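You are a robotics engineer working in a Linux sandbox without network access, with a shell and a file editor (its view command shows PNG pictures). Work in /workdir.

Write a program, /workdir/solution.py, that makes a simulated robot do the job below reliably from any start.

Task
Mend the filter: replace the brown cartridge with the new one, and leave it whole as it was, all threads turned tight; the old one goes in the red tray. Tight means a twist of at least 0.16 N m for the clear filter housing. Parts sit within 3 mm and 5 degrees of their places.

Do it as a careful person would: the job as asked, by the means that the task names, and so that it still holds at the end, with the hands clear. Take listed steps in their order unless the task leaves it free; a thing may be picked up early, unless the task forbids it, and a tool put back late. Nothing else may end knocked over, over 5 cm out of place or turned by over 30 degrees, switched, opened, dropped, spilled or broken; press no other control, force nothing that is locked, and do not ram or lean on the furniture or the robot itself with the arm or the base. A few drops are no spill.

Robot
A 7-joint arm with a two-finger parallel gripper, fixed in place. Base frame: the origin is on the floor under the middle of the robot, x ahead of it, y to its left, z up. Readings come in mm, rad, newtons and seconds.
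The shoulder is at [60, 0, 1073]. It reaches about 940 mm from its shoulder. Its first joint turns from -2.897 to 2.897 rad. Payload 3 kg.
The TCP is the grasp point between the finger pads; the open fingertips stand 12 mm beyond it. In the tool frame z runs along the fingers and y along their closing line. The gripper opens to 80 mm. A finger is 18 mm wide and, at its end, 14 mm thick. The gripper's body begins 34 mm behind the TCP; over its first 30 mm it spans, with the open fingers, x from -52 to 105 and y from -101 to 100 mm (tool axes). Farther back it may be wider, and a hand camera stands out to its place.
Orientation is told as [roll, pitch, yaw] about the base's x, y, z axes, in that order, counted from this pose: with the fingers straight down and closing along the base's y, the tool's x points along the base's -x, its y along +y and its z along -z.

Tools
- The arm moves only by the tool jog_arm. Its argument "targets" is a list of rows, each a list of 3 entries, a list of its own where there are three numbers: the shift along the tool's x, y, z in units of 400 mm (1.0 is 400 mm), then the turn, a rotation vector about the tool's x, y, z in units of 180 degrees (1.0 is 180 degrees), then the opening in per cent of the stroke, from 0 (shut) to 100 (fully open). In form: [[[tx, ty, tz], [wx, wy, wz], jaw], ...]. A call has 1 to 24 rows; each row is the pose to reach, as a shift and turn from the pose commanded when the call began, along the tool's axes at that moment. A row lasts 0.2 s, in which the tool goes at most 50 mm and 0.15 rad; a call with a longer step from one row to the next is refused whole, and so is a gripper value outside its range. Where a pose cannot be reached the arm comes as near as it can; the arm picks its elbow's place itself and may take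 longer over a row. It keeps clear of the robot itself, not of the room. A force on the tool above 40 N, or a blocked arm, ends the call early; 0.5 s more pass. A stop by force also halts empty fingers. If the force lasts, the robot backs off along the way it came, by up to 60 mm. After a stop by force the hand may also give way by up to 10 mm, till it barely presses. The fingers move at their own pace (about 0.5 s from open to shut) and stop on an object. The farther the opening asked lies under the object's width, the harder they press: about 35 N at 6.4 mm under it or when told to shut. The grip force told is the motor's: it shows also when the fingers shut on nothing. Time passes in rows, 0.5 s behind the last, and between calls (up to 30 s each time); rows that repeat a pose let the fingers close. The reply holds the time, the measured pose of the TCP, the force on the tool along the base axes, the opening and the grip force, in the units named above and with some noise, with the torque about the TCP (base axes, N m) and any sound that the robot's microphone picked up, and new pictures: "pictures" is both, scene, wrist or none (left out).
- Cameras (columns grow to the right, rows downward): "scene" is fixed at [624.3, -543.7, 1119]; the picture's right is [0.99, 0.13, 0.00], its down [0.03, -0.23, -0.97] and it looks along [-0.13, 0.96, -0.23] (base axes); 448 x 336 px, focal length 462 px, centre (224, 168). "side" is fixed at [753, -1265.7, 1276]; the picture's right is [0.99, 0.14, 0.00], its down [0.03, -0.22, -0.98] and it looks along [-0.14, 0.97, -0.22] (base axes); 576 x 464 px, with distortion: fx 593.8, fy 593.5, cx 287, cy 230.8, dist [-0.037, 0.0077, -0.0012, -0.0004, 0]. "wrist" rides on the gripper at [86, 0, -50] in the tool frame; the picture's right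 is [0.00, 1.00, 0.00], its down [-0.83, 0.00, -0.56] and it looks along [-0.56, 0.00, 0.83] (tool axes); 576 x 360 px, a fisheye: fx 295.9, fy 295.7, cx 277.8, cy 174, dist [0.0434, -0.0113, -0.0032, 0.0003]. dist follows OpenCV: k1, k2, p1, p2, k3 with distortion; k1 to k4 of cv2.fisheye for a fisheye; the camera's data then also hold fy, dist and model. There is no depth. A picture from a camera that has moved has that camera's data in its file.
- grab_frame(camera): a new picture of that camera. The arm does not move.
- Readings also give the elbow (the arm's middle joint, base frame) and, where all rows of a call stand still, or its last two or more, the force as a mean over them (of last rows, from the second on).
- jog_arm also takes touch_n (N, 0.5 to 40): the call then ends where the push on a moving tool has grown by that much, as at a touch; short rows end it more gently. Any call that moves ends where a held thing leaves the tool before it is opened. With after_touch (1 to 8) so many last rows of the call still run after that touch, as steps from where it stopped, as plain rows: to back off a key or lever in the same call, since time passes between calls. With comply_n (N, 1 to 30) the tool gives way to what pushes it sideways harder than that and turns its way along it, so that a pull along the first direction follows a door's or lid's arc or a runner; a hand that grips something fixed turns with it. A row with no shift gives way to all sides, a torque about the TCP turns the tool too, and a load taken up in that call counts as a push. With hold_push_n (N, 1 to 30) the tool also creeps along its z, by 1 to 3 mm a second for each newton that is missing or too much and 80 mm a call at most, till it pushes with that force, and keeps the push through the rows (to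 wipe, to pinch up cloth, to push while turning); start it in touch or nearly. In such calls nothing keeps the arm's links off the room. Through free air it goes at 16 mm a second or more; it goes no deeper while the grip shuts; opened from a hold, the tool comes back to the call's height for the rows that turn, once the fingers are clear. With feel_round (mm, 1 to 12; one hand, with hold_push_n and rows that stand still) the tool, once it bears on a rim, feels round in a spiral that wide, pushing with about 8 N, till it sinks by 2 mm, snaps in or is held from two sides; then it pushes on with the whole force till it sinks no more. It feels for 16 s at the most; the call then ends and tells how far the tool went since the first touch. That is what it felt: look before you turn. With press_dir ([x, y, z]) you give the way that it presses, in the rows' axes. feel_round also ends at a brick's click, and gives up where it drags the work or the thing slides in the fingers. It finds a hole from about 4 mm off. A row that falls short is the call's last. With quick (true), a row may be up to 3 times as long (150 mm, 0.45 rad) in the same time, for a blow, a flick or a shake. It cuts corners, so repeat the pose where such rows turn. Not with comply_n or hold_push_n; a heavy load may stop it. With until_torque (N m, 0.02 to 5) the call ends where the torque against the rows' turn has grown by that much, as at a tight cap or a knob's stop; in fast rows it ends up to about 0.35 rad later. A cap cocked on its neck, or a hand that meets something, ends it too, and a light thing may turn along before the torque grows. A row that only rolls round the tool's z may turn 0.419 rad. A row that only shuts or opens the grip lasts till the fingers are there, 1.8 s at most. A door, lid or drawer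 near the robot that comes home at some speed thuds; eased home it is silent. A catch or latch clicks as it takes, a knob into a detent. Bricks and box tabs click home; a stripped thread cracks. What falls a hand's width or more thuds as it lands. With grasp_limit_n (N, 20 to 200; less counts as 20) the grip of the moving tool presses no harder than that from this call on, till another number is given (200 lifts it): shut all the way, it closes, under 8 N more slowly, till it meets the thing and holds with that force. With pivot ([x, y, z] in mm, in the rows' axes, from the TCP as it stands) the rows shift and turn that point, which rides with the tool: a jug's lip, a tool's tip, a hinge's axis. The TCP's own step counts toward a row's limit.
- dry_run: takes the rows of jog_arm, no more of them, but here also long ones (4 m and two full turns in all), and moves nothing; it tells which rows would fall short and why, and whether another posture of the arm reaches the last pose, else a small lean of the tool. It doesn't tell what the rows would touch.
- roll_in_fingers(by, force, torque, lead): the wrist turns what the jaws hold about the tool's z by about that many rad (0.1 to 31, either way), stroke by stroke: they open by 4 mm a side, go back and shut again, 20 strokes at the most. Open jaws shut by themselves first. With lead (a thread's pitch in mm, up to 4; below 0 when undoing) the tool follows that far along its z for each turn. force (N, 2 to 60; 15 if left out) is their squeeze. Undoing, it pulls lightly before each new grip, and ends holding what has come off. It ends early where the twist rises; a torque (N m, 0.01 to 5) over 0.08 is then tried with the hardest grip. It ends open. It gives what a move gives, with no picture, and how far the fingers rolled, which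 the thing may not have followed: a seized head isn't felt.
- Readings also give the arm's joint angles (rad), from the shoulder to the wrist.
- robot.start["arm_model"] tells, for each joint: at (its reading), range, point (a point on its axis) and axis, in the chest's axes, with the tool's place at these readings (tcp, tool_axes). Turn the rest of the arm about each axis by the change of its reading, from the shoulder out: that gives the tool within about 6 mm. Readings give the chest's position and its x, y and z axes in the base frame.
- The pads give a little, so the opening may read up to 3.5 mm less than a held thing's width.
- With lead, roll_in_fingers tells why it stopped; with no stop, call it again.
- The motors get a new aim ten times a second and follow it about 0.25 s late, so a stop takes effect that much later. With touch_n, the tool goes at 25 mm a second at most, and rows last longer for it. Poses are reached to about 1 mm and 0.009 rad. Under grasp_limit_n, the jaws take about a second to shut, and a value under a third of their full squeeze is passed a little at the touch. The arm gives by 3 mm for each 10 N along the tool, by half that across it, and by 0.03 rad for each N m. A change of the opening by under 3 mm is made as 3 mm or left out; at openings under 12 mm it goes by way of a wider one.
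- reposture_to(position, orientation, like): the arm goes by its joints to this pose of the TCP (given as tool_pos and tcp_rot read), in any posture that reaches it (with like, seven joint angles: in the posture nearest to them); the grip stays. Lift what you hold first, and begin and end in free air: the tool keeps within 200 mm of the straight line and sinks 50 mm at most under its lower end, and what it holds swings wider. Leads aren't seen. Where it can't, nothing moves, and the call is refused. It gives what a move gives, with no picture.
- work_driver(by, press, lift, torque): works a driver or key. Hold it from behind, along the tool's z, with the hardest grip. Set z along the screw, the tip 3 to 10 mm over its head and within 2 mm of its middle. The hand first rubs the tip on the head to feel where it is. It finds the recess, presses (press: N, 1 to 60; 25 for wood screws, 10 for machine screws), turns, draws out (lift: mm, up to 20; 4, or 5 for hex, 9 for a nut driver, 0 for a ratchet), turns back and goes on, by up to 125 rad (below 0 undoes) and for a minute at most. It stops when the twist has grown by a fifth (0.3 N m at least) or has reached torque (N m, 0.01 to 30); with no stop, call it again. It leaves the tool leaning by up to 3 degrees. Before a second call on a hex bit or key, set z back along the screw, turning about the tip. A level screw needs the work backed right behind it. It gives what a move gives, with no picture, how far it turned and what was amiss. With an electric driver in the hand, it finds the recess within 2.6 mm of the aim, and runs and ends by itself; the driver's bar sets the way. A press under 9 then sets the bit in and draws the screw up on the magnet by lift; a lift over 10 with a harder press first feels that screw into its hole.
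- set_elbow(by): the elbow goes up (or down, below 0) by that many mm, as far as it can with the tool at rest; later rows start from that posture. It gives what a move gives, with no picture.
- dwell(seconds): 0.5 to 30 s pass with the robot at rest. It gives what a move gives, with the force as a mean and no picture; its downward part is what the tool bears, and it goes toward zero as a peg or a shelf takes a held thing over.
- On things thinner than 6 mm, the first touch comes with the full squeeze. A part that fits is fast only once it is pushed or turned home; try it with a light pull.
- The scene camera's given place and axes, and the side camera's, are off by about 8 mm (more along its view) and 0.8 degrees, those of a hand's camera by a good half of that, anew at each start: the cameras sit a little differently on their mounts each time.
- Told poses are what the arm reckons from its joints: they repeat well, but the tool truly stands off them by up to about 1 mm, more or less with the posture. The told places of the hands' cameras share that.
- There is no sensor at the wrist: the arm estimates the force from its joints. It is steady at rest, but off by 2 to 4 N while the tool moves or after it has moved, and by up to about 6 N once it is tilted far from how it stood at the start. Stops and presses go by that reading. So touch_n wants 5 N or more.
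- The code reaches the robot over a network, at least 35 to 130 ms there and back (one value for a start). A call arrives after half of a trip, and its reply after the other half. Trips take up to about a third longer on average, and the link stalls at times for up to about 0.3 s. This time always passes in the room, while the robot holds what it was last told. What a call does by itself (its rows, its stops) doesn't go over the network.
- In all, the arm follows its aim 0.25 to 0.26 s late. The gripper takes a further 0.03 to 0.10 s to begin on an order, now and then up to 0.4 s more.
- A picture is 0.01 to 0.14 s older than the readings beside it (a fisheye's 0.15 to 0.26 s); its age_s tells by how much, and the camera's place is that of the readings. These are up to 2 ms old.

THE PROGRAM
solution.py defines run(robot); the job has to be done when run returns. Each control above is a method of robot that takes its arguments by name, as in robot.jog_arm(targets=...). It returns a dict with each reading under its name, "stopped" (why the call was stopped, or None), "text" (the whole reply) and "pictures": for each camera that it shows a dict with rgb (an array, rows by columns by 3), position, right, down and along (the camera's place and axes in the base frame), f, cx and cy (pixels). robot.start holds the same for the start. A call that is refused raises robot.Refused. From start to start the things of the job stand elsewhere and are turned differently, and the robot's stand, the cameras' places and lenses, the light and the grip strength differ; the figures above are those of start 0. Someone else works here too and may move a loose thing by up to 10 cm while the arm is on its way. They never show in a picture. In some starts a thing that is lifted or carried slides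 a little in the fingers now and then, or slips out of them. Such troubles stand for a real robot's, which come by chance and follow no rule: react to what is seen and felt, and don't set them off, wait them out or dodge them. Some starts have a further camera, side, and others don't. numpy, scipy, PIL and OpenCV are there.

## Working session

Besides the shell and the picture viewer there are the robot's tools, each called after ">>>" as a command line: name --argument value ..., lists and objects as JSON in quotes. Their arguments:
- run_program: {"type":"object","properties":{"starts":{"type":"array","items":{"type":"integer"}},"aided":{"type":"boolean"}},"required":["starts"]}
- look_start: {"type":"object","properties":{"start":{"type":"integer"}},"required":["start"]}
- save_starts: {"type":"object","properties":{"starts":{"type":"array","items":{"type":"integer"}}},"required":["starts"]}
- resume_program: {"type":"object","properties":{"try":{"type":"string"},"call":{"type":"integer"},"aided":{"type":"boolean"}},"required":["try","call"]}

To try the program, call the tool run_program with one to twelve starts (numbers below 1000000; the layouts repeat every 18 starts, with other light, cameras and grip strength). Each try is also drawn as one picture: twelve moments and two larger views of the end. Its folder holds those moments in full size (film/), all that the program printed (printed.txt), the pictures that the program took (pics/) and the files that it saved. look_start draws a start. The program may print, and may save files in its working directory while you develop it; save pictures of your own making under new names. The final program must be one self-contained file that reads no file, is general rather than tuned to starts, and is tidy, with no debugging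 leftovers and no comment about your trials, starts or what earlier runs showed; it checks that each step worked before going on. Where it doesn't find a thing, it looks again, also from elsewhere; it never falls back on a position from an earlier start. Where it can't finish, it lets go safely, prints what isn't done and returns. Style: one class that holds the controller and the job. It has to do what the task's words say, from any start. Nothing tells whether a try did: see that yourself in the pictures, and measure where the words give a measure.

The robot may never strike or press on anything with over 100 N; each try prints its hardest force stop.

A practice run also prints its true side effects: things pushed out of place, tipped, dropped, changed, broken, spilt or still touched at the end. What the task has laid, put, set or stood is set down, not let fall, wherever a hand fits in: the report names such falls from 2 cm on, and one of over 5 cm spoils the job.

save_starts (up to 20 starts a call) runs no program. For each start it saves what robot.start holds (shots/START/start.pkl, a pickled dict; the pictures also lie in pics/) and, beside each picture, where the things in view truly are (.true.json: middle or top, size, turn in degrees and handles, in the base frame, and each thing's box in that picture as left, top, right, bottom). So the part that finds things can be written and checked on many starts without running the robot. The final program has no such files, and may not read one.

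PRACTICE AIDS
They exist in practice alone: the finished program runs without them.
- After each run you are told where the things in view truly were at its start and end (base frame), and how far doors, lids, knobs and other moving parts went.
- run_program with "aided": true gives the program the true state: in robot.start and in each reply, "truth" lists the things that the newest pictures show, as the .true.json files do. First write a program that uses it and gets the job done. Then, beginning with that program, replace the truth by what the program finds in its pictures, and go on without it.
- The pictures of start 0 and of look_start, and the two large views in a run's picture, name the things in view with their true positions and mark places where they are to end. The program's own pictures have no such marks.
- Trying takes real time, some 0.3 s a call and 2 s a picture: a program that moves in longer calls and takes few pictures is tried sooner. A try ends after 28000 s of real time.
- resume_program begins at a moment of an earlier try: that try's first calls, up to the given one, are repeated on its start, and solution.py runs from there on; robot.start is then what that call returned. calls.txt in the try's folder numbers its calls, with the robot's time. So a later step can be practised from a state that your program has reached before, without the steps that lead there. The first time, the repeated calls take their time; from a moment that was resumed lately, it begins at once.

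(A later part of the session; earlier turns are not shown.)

>>> run_program --starts '[5012,5013,5014,5015,5016,5017,5018,5019,5020,5021,5022,5023]'

```text
start 5012: the program ran to its end; ended at 407 s after 227 calls; force stops 0; side effects: none; picture: runs/074_start5012/film.png
truly, at the start (base frame, mm): new cartridge middle [514.0, 674.0, 789.0], turned 144.0 degrees; clear filter housing middle [612.0, 506.0, 830.0], turned -45.0 degrees; brown cartridge middle [612.0, 506.0, 823.0], turned -45.0 degrees; red tray top [757.0, 368.0, 742.0], turned -45.0 degrees
truly, at the end (base frame, mm): new cartridge middle [612.0, 505.0, 823.0], turned 144.0 degrees; clear filter housing middle [612.0, 505.0, 830.0], turned -52.0 degrees; brown cartridge middle [756.0, 366.0, 793.0], turned -45.0 degrees; red tray top [757.0, 368.0, 742.0], turned -45.0 degrees; filter foot middle [624.0, 499.0, 771.0], turned -46.0 degrees; blue filter mat middle [615.0, 509.0, 734.0], turned -45.0 degrees
The filter is mended.

start 5013: the program ran to its end; ended at 520 s after 282 calls; force stops 0; side effects: none; picture: runs/074_start5013/film.png
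truly, at the start (base frame, mm): new cartridge middle [514.0, 671.0, 750.0], turned -45.0 degrees; clear filter housing middle [506.0, 470.0, 830.0], turned -45.0 degrees; brown cartridge middle [506.0, 470.0, 823.0], turned -45.0 degrees; red tray top [651.0, 332.0, 742.0], turned -45.0 degrees
truly, at the end (base frame, mm): new cartridge middle [504.0, 468.0, 823.0], turned -135.0 degrees; clear filter housing middle [504.0, 468.0, 830.0], turned -52.0 degrees; brown cartridge middle [652.0, 333.0, 793.0], turned -50.0 degrees; red tray top [651.0, 332.0, 742.0], turned -45.0 degrees; filter foot middle [516.0, 462.0, 771.0], turned -48.0 degrees; blue filter mat middle [509.0, 474.0, 734.0], turned -45.0 degrees
Setback: the new cartridge is not where it was.
The filter is mended.

start 5014: the program ran to its end; ended at 394 s after 226 calls; force stops 0; side effects: none; picture: runs/074_start5014/film.png
truly, at the start (base frame, mm): new cartridge middle [289.0, 578.0, 789.0], turned -26.0 degrees; clear filter housing middle [470.0, 506.0, 830.0], turned -45.0 degrees; brown cartridge middle [470.0, 506.0, 823.0], turned -45.0 degrees; red tray top [615.0, 368.0, 742.0], turned -45.0 degrees; red tray middle [615.0, 368.0, 753.0], turned -45.0 degrees; filter foot middle [482.0, 500.0, 771.0], turned -45.0 degrees; blue filter mat middle [474.0, 509.0, 734.0], turned -45.0 degrees
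truly, at the end (base frame, mm): new cartridge middle [471.0, 506.0, 823.0], turned -30.0 degrees; clear filter housing middle [470.0, 506.0, 830.0], turned -37.0 degrees; brown cartridge middle [615.0, 365.0, 793.0], turned -48.0 degrees; red tray top [615.0, 368.0, 742.0], turned -45.0 degrees; filter foot middle [482.0, 500.0, 771.0], turned -45.0 degrees; blue filter mat middle [474.0, 509.0, 734.0], turned -45.0 degrees
truly, parts that move: pizza box lid flap turns from 90 (shut) to 0 (open) degrees: 0 at the start, 0 to 0 on the way, 0 at the end
The filter is mended.

start 5015: the program ran to its end; ended at 391 s after 225 calls; force stops 0; side effects: none; picture: runs/074_start5015/film.png
truly, at the start (base frame, mm): new cartridge middle [421.0, 614.0, 789.0], turned -158.0 degrees; clear filter housing middle [506.0, 541.0, 830.0], turned -45.0 degrees; brown cartridge middle [506.0, 541.0, 823.0], turned -45.0 degrees; red tray top [651.0, 403.0, 742.0], turned -45.0 degrees
truly, at the end (base frame, mm): new cartridge middle [506.0, 542.0, 823.0], turned -170.0 degrees; clear filter housing middle [507.0, 542.0, 830.0], turned -26.0 degrees; brown cartridge middle [652.0, 404.0, 793.0], turned -47.0 degrees; red tray top [651.0, 403.0, 742.0], turned -45.0 degrees; filter foot middle [519.0, 535.0, 771.0], turned -48.0 degrees; blue filter mat middle [509.0, 545.0, 734.0], turned -45.0 degrees
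The filter is mended.

start 5016: the program ran to its end; ended at 406 s after 225 calls; force stops 0; side effects: none; picture: runs/074_start5016/film.png
truly, at the start (base frame, mm): new cartridge middle [386.0, 653.0, 789.0], turned 16.0 degrees; clear filter housing middle [576.0, 541.0, 830.0], turned -45.0 degrees; brown cartridge middle [576.0, 541.0, 823.0], turned -45.0 degrees; red tray top [721.0, 403.0, 742.0], turned -45.0 degrees
truly, at the end (base frame, mm): new cartridge middle [576.0, 541.0, 823.0], turned 127.0 degrees; clear filter housing middle [577.0, 540.0, 830.0], turned -24.0 degrees; brown cartridge middle [722.0, 404.0, 793.0], turned -45.0 degrees; red tray top [721.0, 403.0, 742.0], turned -45.0 degrees; filter foot middle [589.0, 535.0, 771.0], turned -46.0 degrees; blue filter mat middle [580.0, 544.0, 734.0], turned -45.0 degrees
truly, parts that move: pizza box lid flap turns from 90 (shut) to 0 (open) degrees: 0 at the start, 0 to 0 on the way, 0 at the end
The filter is mended.

start 5017: the program ran to its end; ended at 482 s after 256 calls; force stops 0; side effects: none; picture: runs/074_start5017/film.png
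truly, at the start (base frame, mm): new cartridge middle [359.0, 557.0, 750.0], turned 128.0 degrees; clear filter housing middle [647.0, 470.0, 830.0], turned -45.0 degrees; brown cartridge middle [647.0, 470.0, 823.0], turned -45.0 degrees; red tray top [792.0, 332.0, 742.0], turned -45.0 degrees
truly, at the end (base frame, mm): new cartridge middle [645.0, 471.0, 823.0], turned -56.0 degrees; clear filter housing middle [645.0, 471.0, 830.0], turned -42.0 degrees; brown cartridge middle [792.0, 332.0, 793.0], turned -41.0 degrees; red tray top [792.0, 332.0, 742.0], turned -45.0 degrees; filter foot middle [657.0, 466.0, 771.0], turned -42.0 degrees; blue filter mat middle [651.0, 474.0, 734.0], turned -45.0 degrees
The filter is mended.

start 5018: the program ran to its end; ended at 581 s after 320 calls; force stops 0; side effects: none; picture: runs/074_start5018/film.png
truly, at the start (base frame, mm): new cartridge middle [548.0, 141.0, 750.0], turned -89.0 degrees; clear filter housing middle [690.0, -75.0, 830.0], turned -90.0 degrees; brown cartridge middle [690.0, -75.0, 823.0], turned -90.0 degrees; red tray top [695.0, -275.0, 742.0], turned -90.0 degrees
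truly, at the end (base frame, mm): new cartridge middle [690.0, -74.0, 823.0], turned 115.0 degrees; clear filter housing middle [690.0, -75.0, 830.0], turned -64.0 degrees; brown cartridge middle [693.0, -275.0, 793.0], turned -92.0 degrees; red tray top [695.0, -275.0, 742.0], turned -90.0 degrees; filter foot middle [694.0, -87.0, 771.0], turned -91.0 degrees; blue filter mat middle [695.0, -75.0, 734.0], turned -90.0 degrees
Setback: the housing slipped out of the fingers.
Setback: the housing slipped out of the fingers.
The filter is mended.

start 5019: the program ran to its end; ended at 448 s after 251 calls; force stops 0; side effects: none; picture: runs/074_start5019/film.png
truly, at the start (base frame, mm): new cartridge middle [503.0, 474.0, 789.0], turned 140.0 degrees; clear filter housing middle [541.0, 364.0, 830.0], turned -45.0 degrees; brown cartridge middle [541.0, 364.0, 823.0], turned -45.0 degrees; red tray top [686.0, 226.0, 742.0], turned -45.0 degrees; red tray middle [686.0, 226.0, 753.0], turned -45.0 degrees; filter foot middle [553.0, 358.0, 771.0], turned -45.0 degrees
truly, at the end (base frame, mm): new cartridge middle [542.0, 365.0, 823.0], turned 130.0 degrees; clear filter housing middle [541.0, 365.0, 830.0], turned -32.0 degrees; brown cartridge middle [684.0, 225.0, 793.0], turned -48.0 degrees; red tray top [686.0, 226.0, 742.0], turned -45.0 degrees; filter foot middle [554.0, 359.0, 771.0], turned -46.0 degrees; blue filter mat middle [545.0, 368.0, 734.0], turned -45.0 degrees
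Setback: the housing slipped out of the fingers.
The filter is mended.

start 5020: the program ran to its end; ended at 412 s after 228 calls; force stops 0; side effects: none; picture: runs/074_start5020/film.png
truly, at the start (base frame, mm): new cartridge middle [366.0, 436.0, 789.0], turned -103.0 degrees; clear filter housing middle [506.0, 400.0, 830.0], turned -45.0 degrees; brown cartridge middle [506.0, 400.0, 823.0], turned -45.0 degrees; red tray top [651.0, 262.0, 742.0], turned -45.0 degrees
truly, at the end (base frame, mm): new cartridge middle [503.0, 399.0, 823.0], turned -104.0 degrees; clear filter housing middle [504.0, 399.0, 830.0], turned -40.0 degrees; brown cartridge middle [651.0, 262.0, 793.0], turned -48.0 degrees; red tray top [650.0, 262.0, 742.0], turned -45.0 degrees; filter foot middle [516.0, 392.0, 771.0], turned -48.0 degrees; blue filter mat middle [509.0, 403.0, 734.0], turned -45.0 degrees
The filter is mended.

start 5021: the program ran to its end; ended at 413 s after 227 calls; force stops 0; side effects: none; picture: runs/074_start5021/film.png
truly, at the start (base frame, mm): new cartridge middle [547.0, 690.0, 789.0], turned -65.0 degrees; clear filter housing middle [612.0, 506.0, 830.0], turned -45.0 degrees; brown cartridge middle [612.0, 506.0, 823.0], turned -45.0 degrees; red tray top [757.0, 368.0, 742.0], turned -45.0 degrees
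truly, at the end (base frame, mm): new cartridge middle [612.0, 506.0, 823.0], turned -50.0 degrees; clear filter housing middle [612.0, 506.0, 830.0], turned -52.0 degrees; brown cartridge middle [758.0, 369.0, 793.0], turned -45.0 degrees; red tray top [757.0, 368.0, 742.0], turned -45.0 degrees; filter foot middle [624.0, 500.0, 771.0], turned -46.0 degrees; blue filter mat middle [615.0, 509.0, 734.0], turned -45.0 degrees
The filter is mended.

start 5022: the program ran to its end; ended at 395 s after 228 calls; force stops 0; side effects: none; picture: runs/074_start5022/film.png
truly, at the start (base frame, mm): new cartridge middle [469.0, 448.0, 789.0], turned -9.0 degrees; clear filter housing middle [541.0, 364.0, 830.0], turned -45.0 degrees; brown cartridge middle [541.0, 364.0, 823.0], turned -45.0 degrees; red tray top [686.0, 226.0, 742.0], turned -45.0 degrees; filter foot middle [553.0, 358.0, 771.0], turned -45.0 degrees; blue filter mat middle [544.0, 368.0, 734.0], turned -45.0 degrees
truly, at the end (base frame, mm): new cartridge middle [538.0, 362.0, 823.0], turned -7.0 degrees; clear filter housing middle [538.0, 362.0, 830.0], turned -41.0 degrees; brown cartridge middle [684.0, 224.0, 793.0], turned -48.0 degrees; red tray top [685.0, 226.0, 742.0], turned -45.0 degrees; filter foot middle [550.0, 356.0, 771.0], turned -47.0 degrees; blue filter mat middle [544.0, 367.0, 734.0], turned -45.0 degrees
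truly, parts that move: pizza box lid flap turns from 90 (shut) to 0 (open) degrees: 0 at the start, 0 to 0 on the way, 0 at the end
The filter is mended.

start 5023: the program ran to its end; ended at 422 s after 227 calls; force stops 0; side effects: none; picture: runs/074_start5023/film.png
truly, at the start (base frame, mm): new cartridge middle [586.0, 578.0, 789.0], turned -11.0 degrees; clear filter housing middle [682.0, 435.0, 830.0], turned -45.0 degrees; brown cartridge middle [682.0, 435.0, 823.0], turned -45.0 degrees; red tray top [827.0, 297.0, 742.0], turned -45.0 degrees
truly, at the end (base frame, mm): new cartridge middle [682.0, 436.0, 823.0], turned -10.0 degrees; clear filter housing middle [682.0, 436.0, 830.0], turned -38.0 degrees; brown cartridge middle [826.0, 294.0, 793.0], turned -59.0 degrees; red tray top [827.0, 297.0, 742.0], turned -45.0 degrees; filter foot middle [694.0, 430.0, 771.0], turned -46.0 degrees; blue filter mat middle [686.0, 439.0, 734.0], turned -45.0 degrees
The filter is mended.
```

View /workdir/runs/074_start5018/film.png

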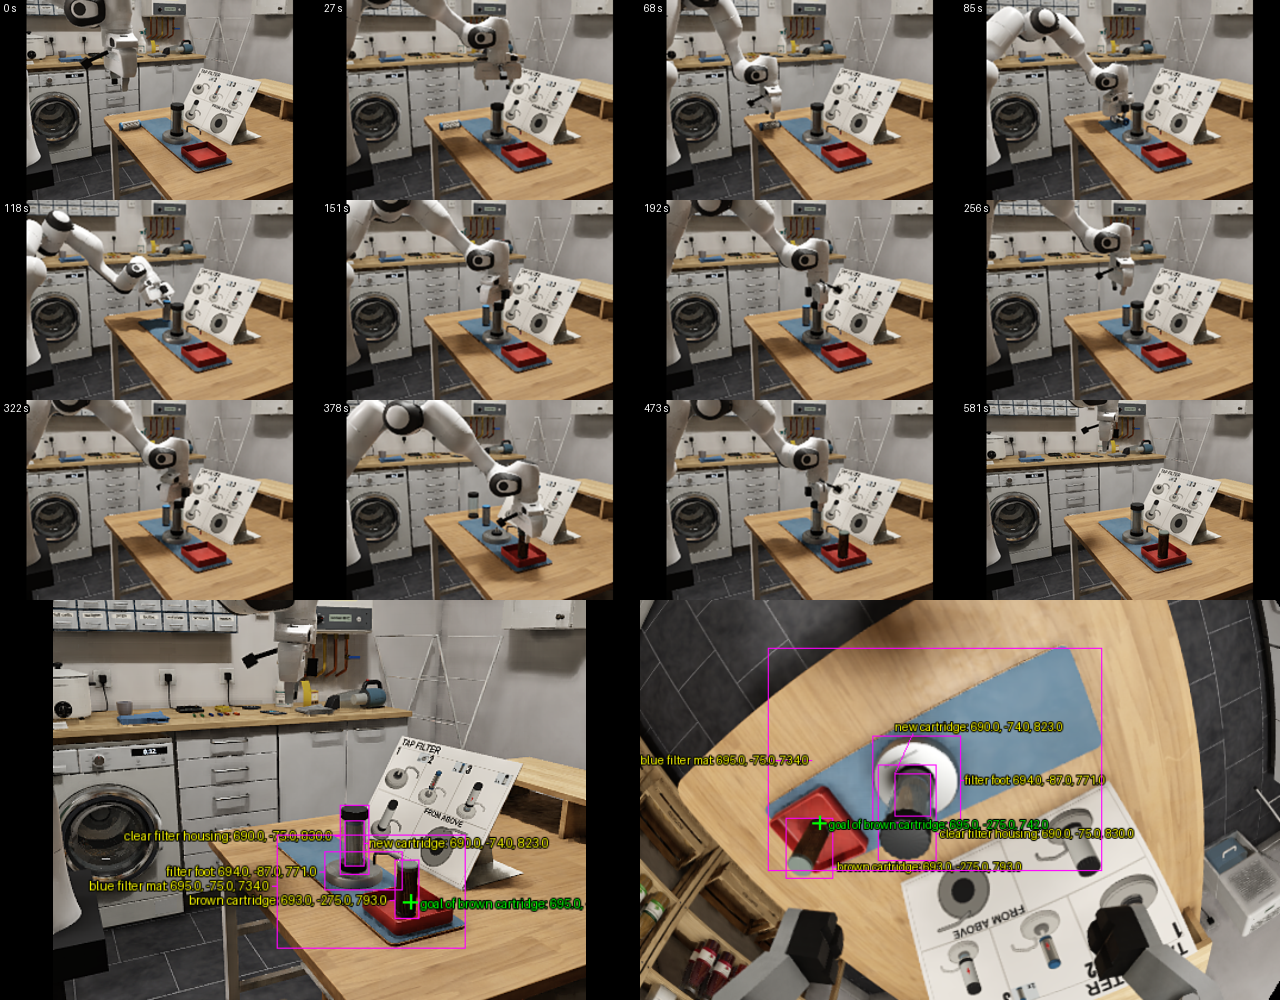

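View /workdir/runs/074_start5022/film.png

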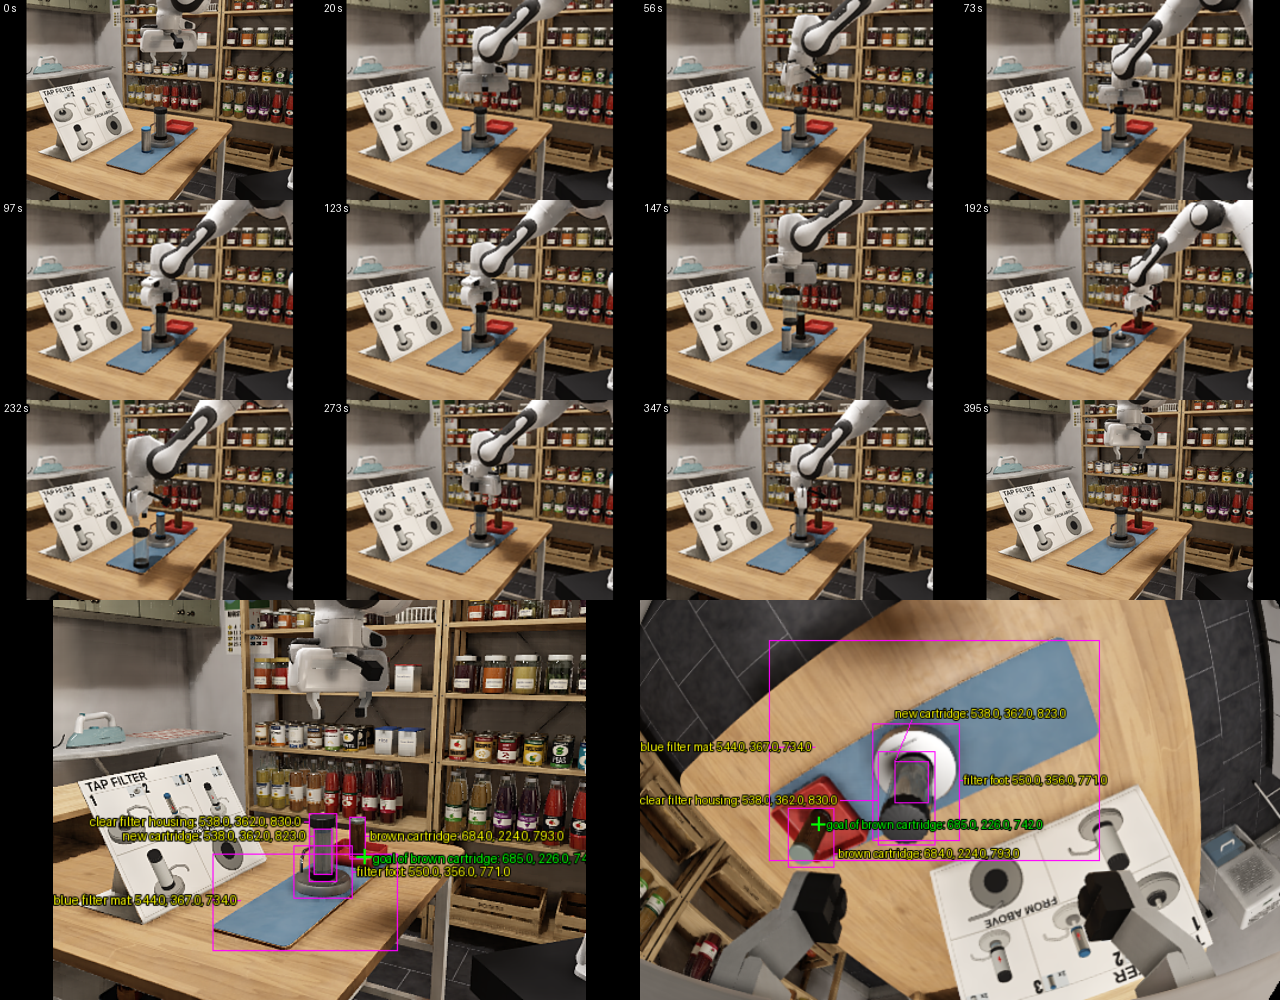

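```bash
cd /workdir && cmp solution.py runs/074_start5023/solution.py && cmp solution.py runs/067_start5000/solution.py && echo "solution.py is the file of all 24 unaided tries"; grep -n "open(\|pickle\|truth\|imwrite\|imread" solution.py; grep -n "print(" solution.py; grep -c "^class " solution.py; echo "tries with slips:"; grep -l slipped runs/067_*/printed.txt runs/074_*/printed.txt | wc -l; cat runs/067_*/printed.txt runs/074_*/printed.txt | sort | uniq -c
```

```text
solution.py is the file of all 24 unaided tries
1606:            print(f"The hand could not be taken clear: {setback}.")
1614:                print(f"Setback: {setback}.")
1620:        print(f"Not done: {'; '.join(undone)}." if undone else "The filter is mended.")
2
tries with slips:
7
      8 Setback: the housing slipped out of the fingers.
      2 Setback: the new cartridge is not where it was.
      3 Setback: the new cartridge slipped out of the fingers.
     24 The filter is mended.
```

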